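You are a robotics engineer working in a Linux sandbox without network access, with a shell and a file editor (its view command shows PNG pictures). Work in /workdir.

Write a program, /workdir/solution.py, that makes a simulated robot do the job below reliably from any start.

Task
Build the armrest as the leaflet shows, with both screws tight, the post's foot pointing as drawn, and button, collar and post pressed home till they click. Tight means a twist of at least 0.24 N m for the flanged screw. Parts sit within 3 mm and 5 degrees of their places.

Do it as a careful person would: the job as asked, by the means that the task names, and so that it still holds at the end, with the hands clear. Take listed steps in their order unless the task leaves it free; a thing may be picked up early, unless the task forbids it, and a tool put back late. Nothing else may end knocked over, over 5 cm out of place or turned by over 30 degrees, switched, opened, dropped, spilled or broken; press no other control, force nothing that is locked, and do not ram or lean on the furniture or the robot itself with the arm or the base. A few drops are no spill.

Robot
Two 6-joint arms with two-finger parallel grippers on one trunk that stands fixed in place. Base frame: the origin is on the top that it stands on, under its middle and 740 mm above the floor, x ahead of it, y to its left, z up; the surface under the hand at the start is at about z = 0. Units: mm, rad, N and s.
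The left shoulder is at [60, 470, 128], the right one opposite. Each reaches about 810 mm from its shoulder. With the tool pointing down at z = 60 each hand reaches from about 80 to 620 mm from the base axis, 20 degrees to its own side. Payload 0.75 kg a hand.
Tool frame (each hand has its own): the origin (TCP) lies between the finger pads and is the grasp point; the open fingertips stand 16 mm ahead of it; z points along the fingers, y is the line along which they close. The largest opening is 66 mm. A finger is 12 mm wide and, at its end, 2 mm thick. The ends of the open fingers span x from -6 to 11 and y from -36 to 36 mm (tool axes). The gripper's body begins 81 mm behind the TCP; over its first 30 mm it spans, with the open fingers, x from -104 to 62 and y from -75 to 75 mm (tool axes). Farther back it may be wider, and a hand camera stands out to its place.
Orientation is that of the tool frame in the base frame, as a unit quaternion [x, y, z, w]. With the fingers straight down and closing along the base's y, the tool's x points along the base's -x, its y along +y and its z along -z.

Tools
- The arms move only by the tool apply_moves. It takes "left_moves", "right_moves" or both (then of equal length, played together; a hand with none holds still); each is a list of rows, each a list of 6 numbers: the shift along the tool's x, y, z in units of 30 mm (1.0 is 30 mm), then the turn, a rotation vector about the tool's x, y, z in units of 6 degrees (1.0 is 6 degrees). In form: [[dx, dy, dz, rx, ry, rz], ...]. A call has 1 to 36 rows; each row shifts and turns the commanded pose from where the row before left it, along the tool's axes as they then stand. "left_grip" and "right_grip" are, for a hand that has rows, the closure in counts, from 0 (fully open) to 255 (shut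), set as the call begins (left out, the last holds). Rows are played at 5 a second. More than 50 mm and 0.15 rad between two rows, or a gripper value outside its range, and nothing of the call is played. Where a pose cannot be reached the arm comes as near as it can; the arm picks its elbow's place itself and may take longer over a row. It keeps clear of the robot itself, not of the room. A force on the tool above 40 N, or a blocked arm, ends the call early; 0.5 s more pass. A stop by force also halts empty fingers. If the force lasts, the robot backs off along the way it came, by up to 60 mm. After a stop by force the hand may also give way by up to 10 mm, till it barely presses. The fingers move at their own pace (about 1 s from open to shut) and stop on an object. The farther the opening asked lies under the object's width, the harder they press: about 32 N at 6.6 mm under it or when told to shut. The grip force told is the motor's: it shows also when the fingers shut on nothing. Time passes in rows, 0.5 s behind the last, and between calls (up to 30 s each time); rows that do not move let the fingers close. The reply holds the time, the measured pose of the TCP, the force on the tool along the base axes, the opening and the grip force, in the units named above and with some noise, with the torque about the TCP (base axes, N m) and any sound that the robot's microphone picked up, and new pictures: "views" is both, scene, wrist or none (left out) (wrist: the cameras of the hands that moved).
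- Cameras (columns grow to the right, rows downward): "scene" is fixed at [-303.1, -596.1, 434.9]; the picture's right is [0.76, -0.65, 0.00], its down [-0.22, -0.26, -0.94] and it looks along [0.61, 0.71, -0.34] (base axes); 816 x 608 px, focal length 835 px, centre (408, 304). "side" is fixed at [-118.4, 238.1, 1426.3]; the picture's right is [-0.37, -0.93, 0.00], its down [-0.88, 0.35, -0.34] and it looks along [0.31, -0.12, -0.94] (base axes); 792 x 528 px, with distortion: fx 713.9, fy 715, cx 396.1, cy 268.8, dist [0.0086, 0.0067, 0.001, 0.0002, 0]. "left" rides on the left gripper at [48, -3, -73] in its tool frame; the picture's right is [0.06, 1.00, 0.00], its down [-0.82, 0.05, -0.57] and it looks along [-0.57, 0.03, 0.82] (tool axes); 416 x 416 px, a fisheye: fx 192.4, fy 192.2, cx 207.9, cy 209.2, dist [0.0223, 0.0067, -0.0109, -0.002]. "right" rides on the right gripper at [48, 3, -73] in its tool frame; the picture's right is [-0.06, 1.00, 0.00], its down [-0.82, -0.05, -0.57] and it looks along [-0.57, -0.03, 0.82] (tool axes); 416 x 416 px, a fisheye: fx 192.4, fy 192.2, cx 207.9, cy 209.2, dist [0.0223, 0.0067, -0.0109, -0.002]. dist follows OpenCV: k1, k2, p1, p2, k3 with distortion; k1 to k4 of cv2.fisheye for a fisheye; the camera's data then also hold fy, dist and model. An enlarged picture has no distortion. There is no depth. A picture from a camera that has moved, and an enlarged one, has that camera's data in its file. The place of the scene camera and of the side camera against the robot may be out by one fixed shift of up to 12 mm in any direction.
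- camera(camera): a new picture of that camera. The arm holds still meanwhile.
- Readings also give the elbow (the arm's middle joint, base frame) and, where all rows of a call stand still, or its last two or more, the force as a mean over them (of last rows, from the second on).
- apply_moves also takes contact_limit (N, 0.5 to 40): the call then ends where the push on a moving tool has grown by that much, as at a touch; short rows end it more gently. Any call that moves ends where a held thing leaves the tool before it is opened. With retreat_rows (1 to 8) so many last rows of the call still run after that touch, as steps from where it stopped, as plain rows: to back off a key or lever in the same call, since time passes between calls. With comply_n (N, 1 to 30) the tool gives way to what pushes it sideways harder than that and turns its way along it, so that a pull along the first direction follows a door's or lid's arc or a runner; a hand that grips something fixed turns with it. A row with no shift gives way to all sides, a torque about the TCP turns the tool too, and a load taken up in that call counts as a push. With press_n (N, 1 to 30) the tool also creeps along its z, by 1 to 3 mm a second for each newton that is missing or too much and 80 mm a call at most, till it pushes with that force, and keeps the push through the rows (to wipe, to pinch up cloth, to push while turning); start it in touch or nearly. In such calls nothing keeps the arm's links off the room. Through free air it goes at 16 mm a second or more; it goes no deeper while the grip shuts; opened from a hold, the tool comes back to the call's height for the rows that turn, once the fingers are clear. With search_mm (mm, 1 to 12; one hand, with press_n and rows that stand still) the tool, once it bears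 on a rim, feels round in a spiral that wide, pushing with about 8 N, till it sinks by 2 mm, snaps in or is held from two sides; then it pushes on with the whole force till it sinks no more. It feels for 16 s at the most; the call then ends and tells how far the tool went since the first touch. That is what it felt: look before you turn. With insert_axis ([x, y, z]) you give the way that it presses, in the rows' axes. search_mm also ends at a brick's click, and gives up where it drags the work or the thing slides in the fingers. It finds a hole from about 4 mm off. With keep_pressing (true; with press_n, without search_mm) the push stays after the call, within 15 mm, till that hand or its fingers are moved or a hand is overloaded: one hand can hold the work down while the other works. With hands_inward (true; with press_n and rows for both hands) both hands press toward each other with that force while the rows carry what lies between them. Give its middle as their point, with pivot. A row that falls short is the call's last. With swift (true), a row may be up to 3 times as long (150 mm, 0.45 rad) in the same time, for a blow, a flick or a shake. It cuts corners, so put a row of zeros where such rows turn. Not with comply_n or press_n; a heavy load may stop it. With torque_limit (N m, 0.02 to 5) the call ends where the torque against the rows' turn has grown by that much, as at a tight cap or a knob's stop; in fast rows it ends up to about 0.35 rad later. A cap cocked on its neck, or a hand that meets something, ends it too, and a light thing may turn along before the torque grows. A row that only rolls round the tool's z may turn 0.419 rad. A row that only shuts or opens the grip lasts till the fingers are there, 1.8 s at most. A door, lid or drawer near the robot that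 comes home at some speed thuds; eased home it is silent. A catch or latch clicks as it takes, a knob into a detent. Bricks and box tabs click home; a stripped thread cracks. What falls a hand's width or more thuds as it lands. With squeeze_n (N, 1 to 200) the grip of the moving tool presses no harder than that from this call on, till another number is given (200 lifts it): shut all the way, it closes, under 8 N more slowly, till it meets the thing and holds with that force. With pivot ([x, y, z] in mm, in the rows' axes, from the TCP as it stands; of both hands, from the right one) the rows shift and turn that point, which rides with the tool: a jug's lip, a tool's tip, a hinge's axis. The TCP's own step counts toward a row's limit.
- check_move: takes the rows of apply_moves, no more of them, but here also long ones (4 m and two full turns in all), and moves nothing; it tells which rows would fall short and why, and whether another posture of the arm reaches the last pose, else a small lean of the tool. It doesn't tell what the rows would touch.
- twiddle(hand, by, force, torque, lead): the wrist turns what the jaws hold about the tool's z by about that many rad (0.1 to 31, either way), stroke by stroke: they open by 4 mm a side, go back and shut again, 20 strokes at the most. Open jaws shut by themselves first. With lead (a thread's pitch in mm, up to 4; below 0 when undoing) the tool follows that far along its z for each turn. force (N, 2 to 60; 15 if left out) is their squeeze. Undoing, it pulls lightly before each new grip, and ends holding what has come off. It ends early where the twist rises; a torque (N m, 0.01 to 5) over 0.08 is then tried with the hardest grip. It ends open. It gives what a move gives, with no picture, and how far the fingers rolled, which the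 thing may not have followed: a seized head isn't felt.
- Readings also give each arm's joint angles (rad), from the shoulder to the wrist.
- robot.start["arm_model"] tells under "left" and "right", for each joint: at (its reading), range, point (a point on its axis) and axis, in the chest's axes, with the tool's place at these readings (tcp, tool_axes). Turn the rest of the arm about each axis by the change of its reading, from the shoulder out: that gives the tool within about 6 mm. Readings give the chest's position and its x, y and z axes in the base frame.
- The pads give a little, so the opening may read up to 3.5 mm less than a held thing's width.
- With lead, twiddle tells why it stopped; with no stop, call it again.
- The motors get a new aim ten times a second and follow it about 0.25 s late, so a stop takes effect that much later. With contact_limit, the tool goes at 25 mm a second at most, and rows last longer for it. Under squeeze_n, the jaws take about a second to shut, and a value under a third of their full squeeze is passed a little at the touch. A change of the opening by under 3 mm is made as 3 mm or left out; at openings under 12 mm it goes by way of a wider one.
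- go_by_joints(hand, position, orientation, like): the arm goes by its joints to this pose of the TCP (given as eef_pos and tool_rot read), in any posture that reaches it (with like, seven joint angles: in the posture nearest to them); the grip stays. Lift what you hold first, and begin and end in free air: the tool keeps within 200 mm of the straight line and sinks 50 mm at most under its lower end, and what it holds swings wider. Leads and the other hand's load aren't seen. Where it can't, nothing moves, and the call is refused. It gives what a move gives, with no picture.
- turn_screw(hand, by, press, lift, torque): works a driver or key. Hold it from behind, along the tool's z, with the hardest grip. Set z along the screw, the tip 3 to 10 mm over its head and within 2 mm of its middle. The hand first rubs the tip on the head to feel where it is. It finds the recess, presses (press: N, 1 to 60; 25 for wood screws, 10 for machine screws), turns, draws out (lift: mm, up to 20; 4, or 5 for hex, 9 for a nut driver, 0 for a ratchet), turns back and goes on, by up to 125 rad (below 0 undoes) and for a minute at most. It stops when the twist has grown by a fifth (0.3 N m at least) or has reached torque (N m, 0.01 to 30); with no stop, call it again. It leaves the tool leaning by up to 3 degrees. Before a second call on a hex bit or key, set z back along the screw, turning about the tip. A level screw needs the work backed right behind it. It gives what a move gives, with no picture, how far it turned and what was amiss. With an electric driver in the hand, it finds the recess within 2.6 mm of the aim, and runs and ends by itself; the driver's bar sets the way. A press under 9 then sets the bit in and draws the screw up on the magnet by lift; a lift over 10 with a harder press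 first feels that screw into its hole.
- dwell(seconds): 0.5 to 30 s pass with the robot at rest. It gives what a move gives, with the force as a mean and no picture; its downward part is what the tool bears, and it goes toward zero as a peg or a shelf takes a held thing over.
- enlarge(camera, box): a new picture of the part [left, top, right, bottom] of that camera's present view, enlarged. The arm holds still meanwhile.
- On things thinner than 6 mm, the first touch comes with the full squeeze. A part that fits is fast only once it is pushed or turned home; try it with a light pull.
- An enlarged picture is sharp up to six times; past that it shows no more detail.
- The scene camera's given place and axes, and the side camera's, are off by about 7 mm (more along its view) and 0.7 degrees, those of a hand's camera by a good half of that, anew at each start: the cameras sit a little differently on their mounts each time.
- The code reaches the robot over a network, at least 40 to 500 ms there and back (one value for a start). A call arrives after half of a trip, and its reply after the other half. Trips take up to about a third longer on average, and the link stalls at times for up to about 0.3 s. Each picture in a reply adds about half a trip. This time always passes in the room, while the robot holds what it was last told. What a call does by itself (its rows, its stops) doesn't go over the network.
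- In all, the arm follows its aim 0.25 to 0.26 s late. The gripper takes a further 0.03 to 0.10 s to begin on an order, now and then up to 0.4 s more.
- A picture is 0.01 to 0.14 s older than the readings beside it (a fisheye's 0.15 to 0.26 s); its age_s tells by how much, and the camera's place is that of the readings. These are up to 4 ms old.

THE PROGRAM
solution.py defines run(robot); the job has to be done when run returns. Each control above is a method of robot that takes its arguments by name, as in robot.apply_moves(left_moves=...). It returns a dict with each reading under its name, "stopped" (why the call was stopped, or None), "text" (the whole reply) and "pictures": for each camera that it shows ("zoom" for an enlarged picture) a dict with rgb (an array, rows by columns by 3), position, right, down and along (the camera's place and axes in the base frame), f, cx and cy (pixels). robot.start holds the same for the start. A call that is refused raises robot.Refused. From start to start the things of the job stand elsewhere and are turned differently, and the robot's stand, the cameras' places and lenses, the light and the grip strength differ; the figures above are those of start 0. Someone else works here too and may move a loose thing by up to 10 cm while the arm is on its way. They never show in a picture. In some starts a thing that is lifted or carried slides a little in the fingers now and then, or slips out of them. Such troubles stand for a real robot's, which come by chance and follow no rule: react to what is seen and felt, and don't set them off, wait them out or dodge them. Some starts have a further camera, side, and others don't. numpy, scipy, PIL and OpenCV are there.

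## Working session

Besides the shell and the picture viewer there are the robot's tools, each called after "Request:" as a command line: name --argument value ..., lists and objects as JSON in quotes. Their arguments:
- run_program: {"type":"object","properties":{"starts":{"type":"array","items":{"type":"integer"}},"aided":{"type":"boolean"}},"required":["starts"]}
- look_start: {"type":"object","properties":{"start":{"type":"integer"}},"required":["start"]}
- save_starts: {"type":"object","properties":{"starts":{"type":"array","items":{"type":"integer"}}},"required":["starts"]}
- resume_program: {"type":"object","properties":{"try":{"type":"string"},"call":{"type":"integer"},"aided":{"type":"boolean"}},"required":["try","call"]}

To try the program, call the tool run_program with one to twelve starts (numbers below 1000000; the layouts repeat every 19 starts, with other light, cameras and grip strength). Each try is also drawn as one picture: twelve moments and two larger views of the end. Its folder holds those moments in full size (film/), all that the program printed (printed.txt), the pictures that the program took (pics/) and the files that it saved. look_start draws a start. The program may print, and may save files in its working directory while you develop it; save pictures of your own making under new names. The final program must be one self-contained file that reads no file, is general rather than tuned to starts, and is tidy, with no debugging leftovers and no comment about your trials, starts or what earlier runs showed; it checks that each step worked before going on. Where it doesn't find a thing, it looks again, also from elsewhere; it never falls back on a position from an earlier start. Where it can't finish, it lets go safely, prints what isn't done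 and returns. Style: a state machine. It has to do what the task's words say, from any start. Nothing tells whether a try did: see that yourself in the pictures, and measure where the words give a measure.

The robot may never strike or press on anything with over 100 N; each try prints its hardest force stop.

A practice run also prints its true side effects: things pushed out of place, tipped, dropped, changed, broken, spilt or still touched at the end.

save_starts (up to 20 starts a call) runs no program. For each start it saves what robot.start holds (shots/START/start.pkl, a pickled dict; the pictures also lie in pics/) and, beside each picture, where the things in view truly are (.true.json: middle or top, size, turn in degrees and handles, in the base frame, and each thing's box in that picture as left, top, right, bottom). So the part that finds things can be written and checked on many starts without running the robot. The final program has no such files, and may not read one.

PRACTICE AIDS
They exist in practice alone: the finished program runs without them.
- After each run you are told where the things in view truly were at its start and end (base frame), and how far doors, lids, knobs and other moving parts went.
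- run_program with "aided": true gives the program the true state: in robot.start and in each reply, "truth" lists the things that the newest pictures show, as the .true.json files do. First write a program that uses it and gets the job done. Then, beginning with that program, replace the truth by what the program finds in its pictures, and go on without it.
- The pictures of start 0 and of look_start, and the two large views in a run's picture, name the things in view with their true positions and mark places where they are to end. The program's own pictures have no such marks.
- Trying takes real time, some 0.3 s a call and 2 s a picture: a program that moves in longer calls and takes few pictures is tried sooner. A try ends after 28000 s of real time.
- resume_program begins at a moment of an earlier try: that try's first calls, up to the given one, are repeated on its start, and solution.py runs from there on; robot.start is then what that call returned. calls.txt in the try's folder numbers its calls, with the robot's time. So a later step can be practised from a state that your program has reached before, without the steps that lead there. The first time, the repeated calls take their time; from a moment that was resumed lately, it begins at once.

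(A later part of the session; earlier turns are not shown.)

```bash
cd /workdir; ls; wc -l dev/*.py solution.py
```

```text
dev
pics
runs
shots
solution.py
start0
tmp
tools_montage.py
   72 dev/aid.py
   40 dev/ba2.py
   45 dev/basic.py
   10 dev/fake.py
   68 dev/m_cell.py
  101 dev/m_geom.py
  354 dev/m_hand.py
   77 dev/m_kin.py
   70 dev/m_parts.py
  181 dev/m_plan.py
  190 dev/m_shapes.py
  118 dev/m_skill.py
  335 dev/m_vision.py
   85 dev/m_work.py
   31 dev/mover.py
   73 dev/param.py
   23 dev/trace.py
   36 dev/util.py
   23 solution.py
 1932 total
```

```bash
cd /workdir; cat dev/m_geom.py dev/m_vision.py
```

```text
import functools
import math
import time

import cv2
import numpy as np
from scipy import ndimage, optimize
from scipy.spatial.transform import Rotation

# ---------------------------------------------------------------------------
# Poses: 4 x 4 matrices, millimetres
# ---------------------------------------------------------------------------
EX, EY, EZ = np.eye(3)
DOWN = np.diag([-1.0, 1.0, -1.0])


def vec(*values):
    return np.array(values, float)


def unit(v):
    v = np.asarray(v, float)
    return v / (np.linalg.norm(v, axis=-1, keepdims=True) + 1e-12)


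def rot(rotvec):
    return cv2.Rodrigues(np.asarray(rotvec, float))[0]


def rotvec(R):
    return Rotation.from_matrix(R).as_rotvec()


def about(axis, degrees):
    return rot(unit(axis) * math.radians(degrees))


def pose(p=(0, 0, 0), R=None):
    T = np.eye(4)
    T[:3, 3] = p
    if R is not None:
        T[:3, :3] = R
    return T


def inv(T):
    return pose(-T[:3, :3].T @ T[:3, 3], T[:3, :3].T)


def apply(T, points):
    return np.asarray(points, float) @ T[:3, :3].T + T[:3, 3]


def shifted(T, shift):
    return pose(T[:3, 3] + shift, T[:3, :3])


def nudged(T, twist):
    """T shifted by twist[:3] and turned about its own origin by twist[3:], in the outer axes."""
    return pose(T[:3, 3] + twist[:3], rot(twist[3:]) @ T[:3, :3])


def gap(A, B):
    """The twist that nudges B onto A."""
    return np.r_[A[:3, 3] - B[:3, 3], rotvec(A[:3, :3] @ B[:3, :3].T)]


def apart(A, B):
    """Distance (mm) and angle (degrees) between two poses."""
    d = gap(A, B)
    return np.linalg.norm(d[:3]), math.degrees(np.linalg.norm(d[3:]))


def angle(a, b):
    return math.degrees(math.acos(np.clip(unit(a) @ unit(b), -1, 1)))


def turn_onto(a, b):
    """The smallest rotation that takes direction a to direction b."""
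    axis = np.cross(a, b)
    if np.linalg.norm(axis) < 1e-9:
        axis = np.cross(a, EX if abs(unit(a)[0]) < 0.9 else EY)
    return about(axis, angle(a, b))


def frame(z, y):
    """Axes with this z and with y as near to the given one as can be."""
    z = unit(z)
    x = unit(np.cross(y, z))
    return np.c_[x, np.cross(z, x), z]


def heading(v):
    return math.degrees(math.atan2(v[1], v[0]))


def cross(a, b):
    """np.cross for rows of vectors, without its overhead."""
    return np.stack([a[..., 1] * b[..., 2] - a[..., 2] * b[..., 1],
                     a[..., 2] * b[..., 0] - a[..., 0] * b[..., 2],
                     a[..., 0] * b[..., 1] - a[..., 1] * b[..., 0]], -1)
from m_geom import *


# ---------------------------------------------------------------------------
# Pictures, shapes and fitting a shape's edges to pictures
# ---------------------------------------------------------------------------
class View:
    """A picture and its camera. `told` is the camera's pose as given, `T` the best estimate."""

    def __init__(self, picture):
        self.rgb = np.ascontiguousarray(picture["rgb"])
        self.height, self.width = self.rgb.shape[:2]
        axes = np.c_[picture["right"], picture["down"], picture["along"]]
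        self.told = pose(picture["position"], Rotation.from_matrix(axes).as_matrix())
        self.T = self.told.copy()
        self.f = float(picture["f"])
        self.focal = vec(self.f, picture.get("fy", self.f))
        self.centre = vec(picture["cx"], picture["cy"]) - 0.5
        self.model = picture.get("model")
        self.dist = picture.get("dist")
        self.smooth = cv2.GaussianBlur(self.rgb.astype(np.float32), (0, 0), 0.7)
        self.valid = np.ones((self.height, self.width), np.uint8)
        self._edge_maps = {}
        if self.model == "fisheye":
            rows, cols = np.mgrid[:self.height, :self.width]
            radius = np.hypot(cols - self.centre[0], rows - self.centre[1])
            self.valid[radius > 0.505 * self.width] = 0

    def bend(self, theta):
        k, t2 = self.dist, theta * theta
        return theta * (1 + t2 * (k[0] + t2 * (k[1] + t2 * (k[2] + t2 * k[3]))))

    def project(self, points):
        """Pixels of points; those behind the camera land far outside."""
        X = (np.asarray(points, float) - self.T[:3, 3]) @ self.T[:3, :3]
        if self.model == "fisheye":
            r = np.hypot(X[..., 0], X[..., 1]) + 1e-9
            theta = np.arctan2(r, X[..., 2])
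            xy = X[..., :2] * (np.where(theta < 1.35, self.bend(theta), 10 * theta) / r)[..., None]
        else:
            xy = X[..., :2] / np.maximum(X[..., 2:], 1e-3)
            if self.model == "radial":
                k1, k2, p1, p2, k3 = self.dist
                x, y = xy[..., 0], xy[..., 1]
                r2 = np.minimum(x * x + y * y, 2.0)
                scale = 1 + r2 * (k1 + r2 * (k2 + r2 * k3))
                xy = np.stack([x * scale + 2 * p1 * x * y + p2 * (r2 + 2 * x * x),
                               y * scale + p1 * (r2 + 2 * y * y) + 2 * p2 * x * y], -1)
        return xy * self.focal + self.centre

    def rays(self, pixels):
        """Unit directions of pixels."""
        xy = (np.asarray(pixels, float) - self.centre) / self.focal
        if self.model == "fisheye":
            r = np.linalg.norm(xy, axis=-1, keepdims=True) + 1e-9
            theta = np.minimum(r, 1.35)
            for _ in range(5):
                theta = np.minimum(theta + r - self.bend(theta), 1.35)
            X = np.concatenate([xy / r * np.sin(theta), np.cos(theta)], -1)
        else:
            X = unit(np.concatenate([xy, np.ones_like(xy[..., :1])], -1))
        return X @ self.T[:3, :3].T

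    def on_plane(self, pixels, height):
        d = self.rays(pixels)
        return self.T[:3, 3] + d * ((height - self.T[2, 3]) / np.minimum(d[..., 2:], -1e-3))

    def edge_maps(self, blur):
        """How much the picture looks like an edge, for each of eight directions of the normal."""
        if blur not in self._edge_maps:
            gx, gy = (cv2.Sobel(self.smooth, cv2.CV_32F, *d) / 8 for d in ((1, 0), (0, 1)))
            xx, xy, yy = (gx * gx).sum(2), (gx * gy).sum(2), (gy * gy).sum(2)
            floor = (3.0 + 0.02 * self.smooth.mean(2)) ** 2
            maps = []
            for a in np.arange(8) * math.pi / 8:
                c, s = math.cos(a), math.sin(a)
                across = c * c * xx + 2 * c * s * xy + s * s * yy
                m = (np.maximum(2 * across - xx - yy, 0) / (xx + yy + floor)) ** 2 * self.valid
                m = cv2.GaussianBlur(m.astype(np.float32), (0, 0), blur)
                maps.append(m - cv2.blur(m, (int(8 * blur) | 1,) * 2) * 0.6)
            self._edge_maps[blur] = np.array(maps)
        return self._edge_maps[blur]

    def shows(self, pixels, margin=2):
        u, v = pixels[..., 0], pixels[..., 1]
        inside = (u >= margin) & (v >= margin) & (u <= self.width - 1 - margin) & (v <= self.height - 1 - margin)
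        return inside & (self.valid[np.clip(v, 0, self.height - 1).astype(int), np.clip(u, 0, self.width - 1).astype(int)] > 0)


def sample(image, pixels):
    """Bilinear values of an image at a 2-d array of pixels."""
    return cv2.remap(image, np.clip(pixels, -1e4, 1e4).astype(np.float32), None, cv2.INTER_LINEAR,
                     borderMode=cv2.BORDER_REPLICATE)


class Shape:
    """A rigid thing: points along its edges, and the boxes and cylinders that it fills."""

    def __init__(self, step=2.0):
        self.step = step
        self.rows = np.zeros((0, 13))      # point, tangent, the two faces' normals, weight
        self.limbs = []                    # upright round walls: x, y, z0, z1, both radii, weight
        self.boxes = []                    # middle, half sizes
        self.drums = []                    # x, y, radius, z0, z1

    def add(self, points, tangents, n1, n2, weight):
        parts = [np.broadcast_to(np.asarray(a, float), points.shape) for a in (points, tangents, n1, n2)]
        self.rows = np.r_[self.rows, np.c_[np.hstack(parts), np.full(len(points), weight)]]

    def line(self, a, b, n1, n2, trim=0.0, weight=1.0):
        a, b = vec(*a), vec(*b)
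        length, t = np.linalg.norm(b - a), unit(b - a)
        count = max(1, round((length - 2 * trim) / self.step))
        along = trim + (np.arange(count) + 0.5) / count * (length - 2 * trim)
        self.add(a + along[:, None] * t, t, n1, n2, weight)

    def ring(self, x, y, z, radius, up=1, out=1, weight=1.0, lean=0.0):
        """A level circle between a flat face (up or down) and a wall that faces out or in."""
        count = max(20, round(2 * math.pi * radius / self.step))
        a = (np.arange(count) + 0.5) * 2 * math.pi / count
        radial = np.c_[np.cos(a), np.sin(a), 0 * a]
        self.add(vec(x, y, z) + radius * radial, cross(EZ, radial), unit(up * EZ + lean * out * radial), out * radial, weight)

    def rectangle(self, x, y, z, a, b, up=1, out=1, trim=0.0, weight=1.0):
        """A level rectangle of half sizes a and b between a flat face and walls."""
        for s in (1, -1):
            self.line((x - a, y + s * b, z), (x + a, y + s * b, z), up * EZ, out * s * EY, trim, weight)
            self.line((x + s * a, y - b, z), (x + s * a, y + b, z), up * EZ, out * s * EX, trim, weight)

    def solid(self, x, y, z0, z1, a, b):
        self.boxes.append((vec(x, y, (z0 + z1) / 2), vec(a, b, (z1 - z0) / 2)))

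    def block(self, x, y, z0, z1, a, b, trim=0.0, weight=1.0, foot=True, inset=0.0):
        self.solid(x, y, z0, z1, a, b)
        self.rectangle(x, y, z1, a, b, 1, 1, trim, weight)
        if foot:
            self.rectangle(x, y, z0, a, b, -1, 1, trim, weight)
        for s in (1, -1):
            for t in (1, -1):
                cx, cy = x + s * (a - inset), y + t * (b - inset)
                self.line((cx, cy, z0), (cx, cy, z1), s * EX, t * EY, 0.5, weight)

    def drum(self, x, y, z0, z1, radius, weight=1.0):
        self.drums.append(vec(x, y, radius, z0, z1))
        if weight:
            self.limbs.append((x, y, z0, z1, radius, radius, weight))

    def lathe(self, profile, weight=1.0):
        """A body turned about z, given by heights and radii."""
        for (z0, r0), (z1, r1) in zip(profile, profile[1:]):
            self.drums.append(vec(0, 0, min(r0, r1), z0, z1))
            self.limbs.append((0, 0, z0, z1, r0, r1, weight))

    def edges(self, eye):
        """Points, tangents, outward directions and weights of the edges that face the eye."""
        P, n1, n2 = self.rows[:, :3], self.rows[:, 6:9], self.rows[:, 9:12]
        sight = unit(eye - P)
        keep = np.maximum((sight * n1).sum(1), (sight * n2).sum(1)) > 0.06
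        out = [np.c_[self.rows[keep, :6], (n1 + n2)[keep], self.rows[keep, 12]]]
        for x, y, z0, z1, r0, r1, weight in self.limbs:
            slope = (r1 - r0) / (z1 - z0)
            cosine = (r0 + slope * (eye[2] - z0)) / (math.hypot(eye[0] - x, eye[1] - y) + 1e-9)
            if abs(cosine) < 0.75:
                count = max(2, round(math.hypot(z1 - z0, r1 - r0) / self.step))
                along = (np.arange(count)[:, None] + 0.5) / count * (z1 - z0)
                for side in (1, -1):
                    a = math.atan2(eye[1] - y, eye[0] - x) + side * math.acos(cosine)
                    c, s = math.cos(a), math.sin(a)
                    rows = np.tile(vec(x + r0 * c, y + r0 * s, z0, slope * c, slope * s, 1, c, s, -slope, weight), (count, 1))
                    rows[:, :3] += along * rows[:, 3:6]
                    out.append(rows)
        out = np.vstack(out)
        return out[:, :3], out[:, 3:6], out[:, 6:9], out[:, 9]

    def hides(self, eye, points, grow=-0.4):
        """Which points the shape hides from the eye (all in its own frame)."""
        d = points - eye
        d = np.where(np.abs(d) < 1e-9, 1e-9, d)
        hidden = np.zeros(len(points), bool)
        for middle, half in self.boxes:
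            half = np.maximum(half + grow, 0.05)
            t0, t1 = (middle - half - eye) / d, (middle + half - eye) / d
            near, far = np.minimum(t0, t1).max(1), np.maximum(t0, t1).min(1)
            hidden |= (near < far) & (near < 1) & (far > 0)
        for x, y, radius, z0, z1 in self.drums:
            o = eye[:2] - (x, y)
            a, b = (d[:, :2] ** 2).sum(1), d[:, :2] @ o
            root = b * b - a * (o @ o - (radius + grow) ** 2)
            s = np.sqrt(np.maximum(root, 0))
            t0, t1 = (z0 - grow - eye[2]) / d[:, 2], (z1 + grow - eye[2]) / d[:, 2]
            near, far = np.maximum((-b - s) / a, np.minimum(t0, t1)), np.minimum((-b + s) / a, np.maximum(t0, t1))
            hidden |= (root > 0) & (near < far) & (near < 1) & (far > 0)
        return hidden


def seen_edges(view, shape, T, others=(), margin=2):
    """The shape's edge points that the view shows, as points, tangents, outward directions, weights."""
    eye = view.T[:3, 3]
    own_eye = apply(inv(T), eye)
    P, tangent, outward, weight = shape.edges(own_eye)
    keep = view.shows(view.project(apply(T, P)), margin)
    keep[keep] = ~shape.hides(own_eye, P[keep] + 0.5 * outward[keep])
    for other, place, grow in others:
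        back = inv(place)
        keep[keep] = ~other.hides(apply(back, eye), apply(back @ T, P[keep]), grow)
    return P[keep], tangent[keep], outward[keep], weight[keep]


def edge_normals(view, P, tangent, outward):
    """Pixels of edge points and the unit normals of the edges there."""
    u = view.project(P)
    t = unit(view.project(P + 0.1 * tangent) - u)
    n = np.c_[t[:, 1], -t[:, 0]]
    flip = ((view.project(P + 0.1 * outward) - u) * n).sum(1) < 0
    n[flip] *= -1
    return u, n


def edge_steps(view, u, n, reach, count=4):
    """The strongest colour steps along the normals, as offsets (px) and strengths."""
    offsets = np.arange(-math.ceil(reach) - 2, math.ceil(reach) + 3, 1.0)
    line = u[:, None] + offsets[None, :, None] * n[:, None]
    t = np.c_[-n[:, 1], n[:, 0]][:, None]
    profile = sum(sample(view.smooth, line + s * t) for s in (-1.2, 0, 1.2)) / 3
    step = np.linalg.norm(profile[:, 2:] - profile[:, :-2], axis=2) / (2 + 0.012 * profile[:, 1:-1].mean(2))
    a, b, c = step[:, :-2], step[:, 1:-1], step[:, 2:]
    peak = (b >= a) & (b > c) & (b > 1.6) & view.shows(line[:, 2:-2], 1)
    where = offsets[2:-2] + 0.5 * (a - c) / np.minimum(a - 2 * b + c, -1e-6)
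    strength = np.where(peak, b, 0)
    order = np.argsort(-strength, 1)[:, :count]
    strength = np.take_along_axis(strength, order, 1)
    return np.where(strength > 0, np.take_along_axis(where, order, 1), 1e3), strength


class Fit:
    """A fitted pose with its covariance, the share of edges that were found, and their number."""

    def __init__(self, T, cov=None, share=0.0, count=0, rms=9.0):
        self.T, self.share, self.count, self.rms = T, share, count, rms
        self.cov = np.eye(6) * 1e4 if cov is None else cov

    @property
    def p(self):
        return self.T[:3, 3]


def spread(shift, turn, axes=None):
    """Information matrix for standard deviations in mm and degrees along the given axes."""
    axes = np.eye(3) if axes is None else axes
    info = np.zeros((6, 6))
    info[:3, :3] = axes @ np.diag(1 / (np.ones(3) * shift) ** 2) @ axes.T
    info[3:, 3:] = axes @ np.diag(1 / np.radians(np.ones(3) * turn) ** 2) @ axes.T
    return info


def pixel_jacobian(view, P, origin):
    """Change of the pixels of points per twist about the origin: N x 2 x 6."""
    u = view.project(P)
    J = np.stack([(view.project(P + 0.01 * e) - u) / 0.01 for e in np.eye(3)], -1)
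    return np.concatenate([J, cross((P - origin)[:, None], J)], -1)


def fit_shape(views, shape, start, prior, others=(), reach=(8, 4, 2.5), centre=None, swell=0.2):
    """Moves a shape from its start pose till its edges lie on the pictures' edges.

    `prior` is the information matrix of the pose about `centre` (by default the start). All edges
    together may lie about `swell` mm farther out or in, so that a size alone tells little of a distance."""
    centre = start if centre is None else centre
    T, result, grown = start.copy(), Fit(start), 0.0
    for radius in reach:
        data = []
        for view in views:
            P, tangent, outward, weight = seen_edges(view, shape, T, others)
            if len(P):
                u, n = edge_normals(view, apply(T, P), tangent @ T[:3, :3].T, outward @ T[:3, :3].T)
                data.append((view, P, u, n, weight) + edge_steps(view, u, n, radius))
        if not data:
            return Fit(start)
        for scale in np.geomspace(radius, max(0.35 * radius, 1.1), 4):
            H, g = np.pad(prior, (0, 1)), np.r_[prior @ gap(centre, T), -grown / swell ** 2]
            H[6, 6] = swell ** -2
            residuals, weights = [], []
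            for view, P, u, n, weight, offset, strength in data:
                W = apply(T, P)
                J = np.einsum("ni,nij->nj", n, pixel_jacobian(view, W, T[:3, 3]))
                J = np.c_[J, np.linalg.norm(J[:, :3], axis=1)]
                r = offset - (((view.project(W) - u) * n).sum(1) + grown * J[:, 6])[:, None]
                trust = strength / (strength + 8)
                best = np.argmax(trust * np.exp(-0.5 * (r / scale) ** 2) - 1e-9 * np.abs(r), 1)[:, None]
                r, trust = np.take_along_axis(r, best, 1)[:, 0], np.take_along_axis(trust, best, 1)[:, 0]
                w = weight * trust * np.clip(1 - (r / (1.5 * scale)) ** 2, 0, 1) ** 2
                w = w * min(1.0, 120 / len(P)) / (0.45 * scale) ** 2
                H += (J.T * w) @ J
                g += (J.T * w) @ np.where(w > 0, r, 0)
                residuals.append(r)
                weights.append(weight)
            step = np.linalg.solve(H, g)
            T, grown = nudged(T, step[:6]), np.clip(grown + step[6], -2 * swell, 2 * swell)
        r, w = np.concatenate(residuals), np.concatenate(weights)
        good = np.abs(r) < 1.2
        result = Fit(T, np.linalg.inv(H)[:6, :6], (w * good).sum() / w.sum(), int(good.sum()),
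                     float(np.sqrt(np.mean(r[good] ** 2))) if good.any() else 9.0)
    return result


def shift_scores(view, u, n, weight, reach, blur=1.5):
    """Mean edge likeness of edge points for every shift of the picture within the reach."""
    maps = np.pad(view.edge_maps(blur), ((0, 0), (reach, reach + 1), (reach, reach + 1)))
    bins = np.round(np.arctan2(n[:, 1], n[:, 0]) / (math.pi / 8)).astype(int) % 8
    size = 2 * reach + 1
    score = np.zeros((size, size), np.float32)
    for (col, row), k, w in zip(np.round(u).astype(int), bins, weight):
        score += w * maps[k, row:row + size, col:col + size]
    return score / max(weight.sum(), 1e-9)


def search_shape(view, shape, T, reach, others=(), turns=(0,), axis=None, blur=1.5, limit=500):
    """Coarse search: swings the shape round the camera and turns it about an axis through it."""
    eye, best = view.T[:3, 3], (-1.0, T)
    P, tangent, outward, weight = seen_edges(view, shape, T, others)
    if len(P) < 8:
        return best
    every = len(P) // limit + 1
    P, tangent, outward, weight = P[::every], tangent[::every], outward[::every], weight[::every]
    middle = apply(T, P).mean(0)
    for degrees in turns:
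        turned = pose(middle, about(middle - eye if axis is None else axis, degrees)) @ pose(-middle) @ T
        u, n = edge_normals(view, apply(turned, P), tangent @ turned[:3, :3].T, outward @ turned[:3, :3].T)
        keep = view.shows(u, 0)
        score = shift_scores(view, u[keep], n[keep], weight[keep], reach, blur) * keep.mean()
        row, col = np.unravel_index(np.argmax(score), score.shape)
        if score[row, col] > best[0]:
            moved = view.rays(view.project(middle) + (col - reach, row - reach))
            best = (float(score[row, col]), pose(eye, turn_onto(middle - eye, moved)) @ pose(-eye) @ turned)
    return best
```

```bash
cd /workdir; cat dev/m_kin.py dev/m_shapes.py dev/m_parts.py
```

```text
from m_geom import *


# ---------------------------------------------------------------------------
# Kinematics of one arm: waist, shoulder, elbow, forearm roll, wrist pitch, wrist roll
# ---------------------------------------------------------------------------
def rot_y(a):
    c, s = math.cos(a), math.sin(a)
    return np.array([[c, 0, s], [0, 1, 0], [-s, 0, c]])


def rot_z(a):
    c, s = math.cos(a), math.sin(a)
    return np.array([[c, -s, 0], [s, c, 0], [0, 0, 1]])


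def wrapped(a):
    return (a + math.pi) % (2 * math.pi) - math.pi


class Chain:
    """Joint angles are kept right-handed about the links, whichever way the motors count."""
    JOINTS = [0, 1, 3, 4, 5, 6]

    def __init__(self, model, chest):
        points = np.array(model["point"])
        mirror = np.sign(model["axis"][0][2])
        self.signs = vec(mirror, 1, 1, mirror, 1, mirror)
        self.limits = np.sort(np.array(model["range"])[self.JOINTS] * self.signs[:, None], 1)
        self.shoulder = points[1] + chest
        upper = points[3] - points[1]
        self.upper = np.linalg.norm(upper)
        self.fore = np.linalg.norm(points[5] - points[3])
        self.hand = np.linalg.norm(model["tcp"] - points[5])
        self.crank = math.atan2(math.hypot(upper[0], upper[1]), upper[2]) - model["at"][1]

    def links(self, q):
        """Elbow, wrist, the axes of all joints and the tool's pose."""
        base = rot_z(q[0])
        elbow = self.shoulder + self.upper * (base @ rot_y(q[1] + self.crank))[:, 2]
        fore = base @ rot_y(q[1] + q[2])
        wrist = elbow + self.fore * fore[:, 2]
        rolled = fore @ rot_z(q[3])
        R = rolled @ rot_y(q[4]) @ rot_z(q[5])
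        axes = np.array([EZ, base[:, 1], base[:, 1], fore[:, 2], rolled[:, 1], R[:, 2]])
        return elbow, wrist, axes, pose(wrist + self.hand * R[:, 2], R)

    def forward(self, q):
        return self.links(q)[3]

    def jacobian(self, q):
        elbow, wrist, axes, T = self.links(q)
        levers = T[:3, 3] - np.array([self.shoulder, self.shoulder, elbow, wrist, wrist, wrist])
        return np.c_[cross(axes, levers), axes].T

    def solutions(self, T, margin=0.0):
        """The elbow-up joint angles that give this pose."""
        d = T[:3, 3] - self.hand * T[:3, 2] - self.shoulder
        level, far = math.hypot(d[0], d[1]), np.linalg.norm(d)
        if not 120 < far < self.upper + self.fore - 0.5:
            return []
        line = math.atan2(level, d[2])
        lift = math.acos((self.upper ** 2 + far ** 2 - self.fore ** 2) / (2 * self.upper * far))
        drop = math.acos((self.fore ** 2 + far ** 2 - self.upper ** 2) / (2 * self.fore * far))
        waist, shoulder = math.atan2(d[1], d[0]), line - lift - self.crank
        M = (rot_z(waist) @ rot_y(line + drop)).T @ T[:3, :3]
        pitch = math.acos(np.clip(M[2, 2], -1, 1))
        found = []
        for s in (1, -1):
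            q = vec(waist, shoulder, line + drop - shoulder, math.atan2(s * M[1, 2], s * M[0, 2]),
                    s * pitch, math.atan2(s * M[2, 1], -s * M[2, 0]))
            if np.all(q > self.limits[:, 0] + margin) and np.all(q < self.limits[:, 1] - margin):
                found.append(q)
        return found

    def inverse(self, T, near, margin=0.0):
        return min(self.solutions(T, margin), key=lambda q: np.abs(q - near).sum(), default=None)
from m_vision import *


# ---------------------------------------------------------------------------
# What things look like. A part's frame has z = 0 at its underside as the leaflet draws it.
# The jig's frame lies on the bench under the pad's middle, its y along the pad.
# ---------------------------------------------------------------------------
STUD, STUD_TOP, PAD_TOP = 85.0, 50.0, 38.0
RACK, RACK_TOP, RACK_PITCH = (-125.0, -30.0), 18.0, 45.0
HOLDER, HOLDER_TOP = (70.0, -210.0), 50.0
BOSS, BOSS_TOP, FLANGE_TOP, TOWER_TOP = 53.0, 24.0, 8.0, 100.0


def add_board(shape, x, y, a, b):
    """A wooden board, screwed down at its corners."""
    shape.solid(x, y, 0, 11.8, a, b)
    shape.rectangle(x, y, 11.6, a - 0.1, b - 0.1, trim=2)
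    shape.rectangle(x, y, 0.2, a, b, up=-1, trim=2, weight=0.3)
    for s in (1, -1):
        for t in (1, -1):
            shape.ring(x + s * (a - 8), y + t * (b - 8), 12.1, 3.35, weight=0.6)


def stud_shape():
    """A threaded stud of the pad, with z = 0 at its top."""
    shape = Shape(0.8)
    shape.drum(0, 0, PAD_TOP - STUD_TOP, -1.5, 6.35)
    shape.ring(0, 0, -1.5, 6.35, lean=1)
    shape.ring(0, 0, PAD_TOP - STUD_TOP, 6.35, up=-1, weight=0.5)
    shape.ring(0, 0, -0.9, 3.0, out=-1, weight=2)
    return shape


def jig_shape():
    shape = Shape(3.0)
    add_board(shape, 0, 0, 65, 145)
    add_board(shape, *RACK, 20, 75)
    add_board(shape, *HOLDER, 30, 40)
    for s in (1, -1):
        for t in (1, -1):
            shape.block(s * 50.3, t * 70, 12, 27.8, 6.6, 14.7, trim=2, weight=0.7)
        shape.block(0, s * 128.1, 12, 27.8, 24.8, 6.9, trim=2, weight=0.7)
    shape.solid(0, 0, 12, PAD_TOP, 42.5, 120)
    shape.block(*RACK, 12, RACK_TOP, 12, 62, trim=2, weight=0.7)
    for k, radius in ((1, 3.15), (0, 3.15), (-1, 6.05)):
        shape.ring(RACK[0], RACK[1] + k * RACK_PITCH, RACK_TOP, radius, out=-1)
    shape.block(*HOLDER, 12, HOLDER_TOP, 19.9, 29.9, trim=3, inset=0.8, weight=0.7)
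    shape.solid(-10, 205, 0, 21.5, 90, 16)
    return shape


def plate_shape():
    shape = Shape(2.0)
    shape.block(0, 0, 0, 4, 102, 24, trim=1)
    for s in (1, -1):
        shape.ring(s * STUD, 0, 4, 7.05, out=-1, weight=2)
    return shape


def sleeve_shape():
    shape = Shape(1.5)
    shape.block(0, 0, 0, FLANGE_TOP, 100, 21, trim=1)
    for s in (1, -1):
        shape.ring(s * STUD, 0, FLANGE_TOP, 7.05, out=-1, weight=2)
    shape.block(0, 0, FLANGE_TOP, TOWER_TOP, 25.6, 15.6, trim=2, inset=0.65, foot=False)
    shape.rectangle(0, 0, TOWER_TOP - 1.2, 20.6, 10.6, out=-1, weight=0.5)
    shape.drum(BOSS, 0, FLANGE_TOP, BOSS_TOP, 9.3)
    shape.ring(BOSS, 0, BOSS_TOP - 0.3, 9.2)
    shape.ring(BOSS, 0, BOSS_TOP - 1, 6.35, out=-1)
    return shape


def screw_shape():
    shape = Shape(0.8)
    shape.drum(0, 0, 0, 12, 2.85, weight=0.5)
    shape.ring(0, 0, 0.3, 2.7, up=-1, weight=0.5)
    shape.drum(0, 0, 12, 13, 10, weight=0)
    shape.ring(0, 0, 12.5, 10, lean=0.2)
    shape.ring(0, 0, 12.3, 10, up=-1, weight=0.3)
    shape.drum(0, 0, 13, 16, 5.4, weight=0.3)
    shape.ring(0, 0, 13, 5.4, up=-1, weight=0.3)
    shape.ring(0, 0, 16, 5.4, lean=1, weight=0.3)
    return shape


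def spring_shape():
    shape = Shape(0.8)
    shape.drum(0, 0, 0, 26, 5.4)
    shape.ring(0, 0, 25.5, 5.4)
    shape.ring(0, 0, 0.5, 5.4, up=-1)
    return shape


def button_shape():
    shape = Shape(1.0)
    shape.drum(0, 0, 0, 20.5, 13.5)
    shape.ring(0, 0, 0, 13.5, up=-1)
    shape.ring(0, 0, 20.5, 13.5, lean=1)
    shape.ring(0, 0, 22, 12, weight=0.5)
    return shape


def collar_shape():
    shape = Shape(1.2)
    shape.block(0, 0, 0, 17, 29.2, 19.2, trim=3, inset=0.85)
    shape.rectangle(0, 0, 17, 22.6, 12.6, out=-1, weight=0.5)
    shape.rectangle(0, 0, 15, 20.5, 10.4, out=-1, weight=0.5)
    shape.boxes = []
    shape.solid(0, 0, 0, 14.5, 29.2, 19.2)
    return shape


def post_shape():
    shape = Shape(2.0)
    shape.block(0, 0, 2, 150, 20, 10, trim=2, foot=True)
    shape.block(0, 36.5, 150, 155, 24, 48.5, trim=1)
    return shape


def driver_shape():
    """The screwdriver stands on its tip."""
    shape = Shape(1.5)
    shape.lathe([(0, 0.4), (3, 2.45), (14, 2.45)], weight=2)
    shape.lathe([(14, 2.45), (99, 2.45)], weight=0.4)
    shape.lathe([(99, 5), (102, 11.1), (105, 12.9), (109, 13.5), (118, 12.3), (124, 12.6), (139, 15.3), (149, 16.2),
                 (169, 16.7), (191, 17), (196, 16.2), (200, 11.8), (203, 4)])
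    for z, radius in ((14, 2.45), (123.6, 12.6), (184.2, 16.9)):
        shape.ring(0, 0, z, radius, up=0)
    return shape


def leaflet_shape():
    """The stand's sheet leans back toward +x from its front edge, which runs along y."""
    shape = Shape(6.0)
    shape.line((0, -210, 0.5), (0, 210, 0.5), -EX, EZ, weight=2)
    for s in (1, -1):
        shape.line((0, s * 210, 1), (140, s * 210, 265), -EX, s * EY)
    for k in range(8):
        shape.solid((17.5 * k + 195) / 2, 0, 0, 33.2 * (k + 1), (195 - 17.5 * k) / 2, 210)
    return shape


def pole_shape():
    shape = Shape()
    shape.drum(0, 0, 0, 130, 60, weight=0)
    shape.drum(-30, 0, 0, 900, 60, weight=0)
    return shape


def wall_shape():
    """The walls of the corner that the bench stands in, in the jig's frame."""
    shape = Shape()
    shape.solid(0, 712, 0, 2000, 2000, 100)
    shape.solid(490, 0, 0, 2000, 100, 2000)
    return shape


TIP = vec(3.4, 0, 16)       # the middle of the fingertips' ends in the tool's frame


def finger_shape(opening):
    """The edges of both fingertips as their own camera sees them, in the tool's frame."""
    shape = Shape(1.5)
    for s in (1, -1):
        corners = TIP + (FINGER_OUTLINE + (0, opening / 2, 0)) * (1, s, 1)
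        shape.line(corners[1], corners[1] + (7, s * 16.43, -36), -EZ, EX, trim=1.5)
        shape.line(corners[-1], corners[-2], -EZ, EX, trim=1.5)
        shape.line(corners[0], corners[-1], -EZ, EX, trim=1, weight=2)
    return shape


FINGER_OUTLINE = np.array([(5.14, 0, 0), (5.14, 1.54, 0), (16, 26, -55), (22, 26, -57), (25, 30, -64), (24, 31, -72),
                           (16, 34, -78), (16, 34, -92), (-22, 7, -92), (-37, 7, -70), (-21.7, 4.7, -46), (-5.14, 0, 0)])


@functools.cache
def hand_balls(opening):
    """Balls (x, y, z, radius) that fill the fingers and the gripper, in the tool's frame."""
    balls = []
    for height in (0.5, 4, 8, 13, 19, 26, 35, 46, 58, 72, 86):
        back = min(height, 62)
        inner, outer = 0.1 * back, 1.54 + 0.45 * back
        near, far, radius = 5.14 + 0.2 * back + 8 * (height > 50), -5.14 - 0.4 * back, 0.5 + 0.08 * back
        for x in (near - radius, (near + far) / 2, far + radius):
            for y in (inner + radius, outer - radius):
                balls += [(TIP[0] + x, s * (opening / 2 + y), TIP[2] - height, radius) for s in (1, -1)]
    balls += [(x, y, -85, 12) for x in (-14, 0, 14) for y in (-63, -42, -21, 0, 21, 42, 63)]
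    balls += [(x, y, -98, 17) for x in (-24, 24) for y in (-58, -29, 0, 29, 58)]
    balls += [(53, 0, -80, 15), (-55, 0, -130, 22), (-85, 0, -128, 30), (0, 0, -135, 32), (0, 0, -170, 32), (0, 0, -200, 34)]
    return np.array(balls)
from m_shapes import *


# ---------------------------------------------------------------------------
# The parts: how each can be held, and how it can rest on the bench
# ---------------------------------------------------------------------------
class Grasp:
    """The tool's pose in a part's frame, with the width that the fingers close on."""

    def __init__(self, point, axes, width, bite, tilt, cost, aside):
        self.point, self.width, self.tilt, self.cost = vec(*point), width, tilt, cost
        self.tool = pose(self.point - axes @ vec(aside, 0, TIP[2] - bite), axes)


def pinches(point, width, bite, tilts, across=(EY, -EY), toward=-EZ, cost=0.0, aside=TIP[0]):
    """Grasps whose fingertips pass a point by `bite`, coming along `toward` or tilted from it."""
    return [Grasp(point, frame(about(y, tilt) @ toward, y), width, bite, tilt, cost, aside) for y in across for tilt in tilts]


class Kind:
    def __init__(self, name, shape, grasps=(), rests=(), turns=1, reversible=False):
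        self.name, self.shape, self.grasps, self.round = name, shape, grasps, turns > 2
        rims = [(x + r * c, y + r * s, z) for x, y, z0, z1, r0, r1, _ in shape.limbs for z, r in ((z0, r0), (z1, r1))
                for c, s in ((1, 0), (0, 1), (-1, 0), (0, -1))]
        points = np.r_[shape.rows[:, :3], np.reshape(rims, (-1, 3)), np.zeros((int(not len(shape.rows)), 3))]
        self.points = points[::len(points) // 120 + 1]
        self.middle = (points.min(0) + points.max(0)) / 2
        self.radius = np.linalg.norm(points - self.middle, axis=1).max()
        self.twins = [pose(R=about(EZ, 360 * k / turns)) for k in range(turns)]
        if reversible:
            self.twins += [pose(2 * self.middle[2] * EZ, about(EX, 180)) @ twin for twin in self.twins]
        self.rests = []
        for R in rests:
            self.rests.append(pose(vec(*-(R @ self.middle)[:2], -(points @ R[2]).min()), R))


class Thing:
    def __init__(self, kind, T=None):
        self.kind, self.T = kind, T
        self.fitted = False         # whether it is part of the armrest by now

    @property
    def middle(self):
        return apply(self.T, self.kind.middle)


def tipped(*degrees, axis=EX):
    return [about(axis, d) for d in degrees]


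STEEP = (0, 10, -10, 20, -20, 32, -32, 45, -45, 60, -60)
PLATE = Kind("plate", plate_shape(), pinches((0, 0, 2), 48, 3, STEEP[:7], (EY,)), tipped(0), 2, True)
SLEEVE = Kind("sleeve", sleeve_shape(), pinches((0, 0, 70), 31.2, 4, STEEP), tipped(0, 96, -96))
SCREW = Kind("screw", screw_shape(), pinches((0, 0, 12.6), 20, 4.5, STEEP + (80, -80, 100, -100, 120, -120, 145, -145, 180), (EY,)),
             tipped(0, 58, 180, 142), 24)
SCREW_UPRIGHT = pinches((0, 0, 12.6), 20, 3, (0,), (EY,), aside=1.0)
SPRING = Kind("spring", spring_shape(), pinches((0, 0, 18), 11, 2.5, STEEP + (75, -75, 90, -90), (EY,)), tipped(0, 90), 24, True)
BUTTON = Kind("button", button_shape(), pinches((0, 0, 12), 27, 4, STEEP + (90, -90, 120, -120, 150, -150), (EY,)),
              tipped(0, 180, 90), 24)
COLLAR = Kind("collar", collar_shape(),
              pinches((0, 0, 9), 38.4, 4, STEEP + (90, -90, 120, -120, 150, -150), (EY,))
              + pinches((0, 0, 9), 58.4, 4, STEEP + (90, -90, 120, -120, 150, -150), (EX,), cost=2),
              tipped(0, 180, 90) + tipped(90, axis=EY), 2)
POST = Kind("post", post_shape(),
            [g for s in (1, -1) for g in pinches((0, 0, 122), 20, 8, (-17, -8, -28), (s * EY,), toward=-s * EX)],
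            tipped(88.5, -88.5, axis=EY) + tipped(90, 180))
DRIVER = Kind("screwdriver", driver_shape(), pinches((0, 0, 170), 33.4, 9, (-17,), (EY,), toward=-EX), tipped(-90, axis=EY), 24)
BUSH = Kind("stud", stud_shape(), turns=24)
LEAFLET = Kind("leaflet", leaflet_shape())
POLE = Kind("pole", pole_shape())
```

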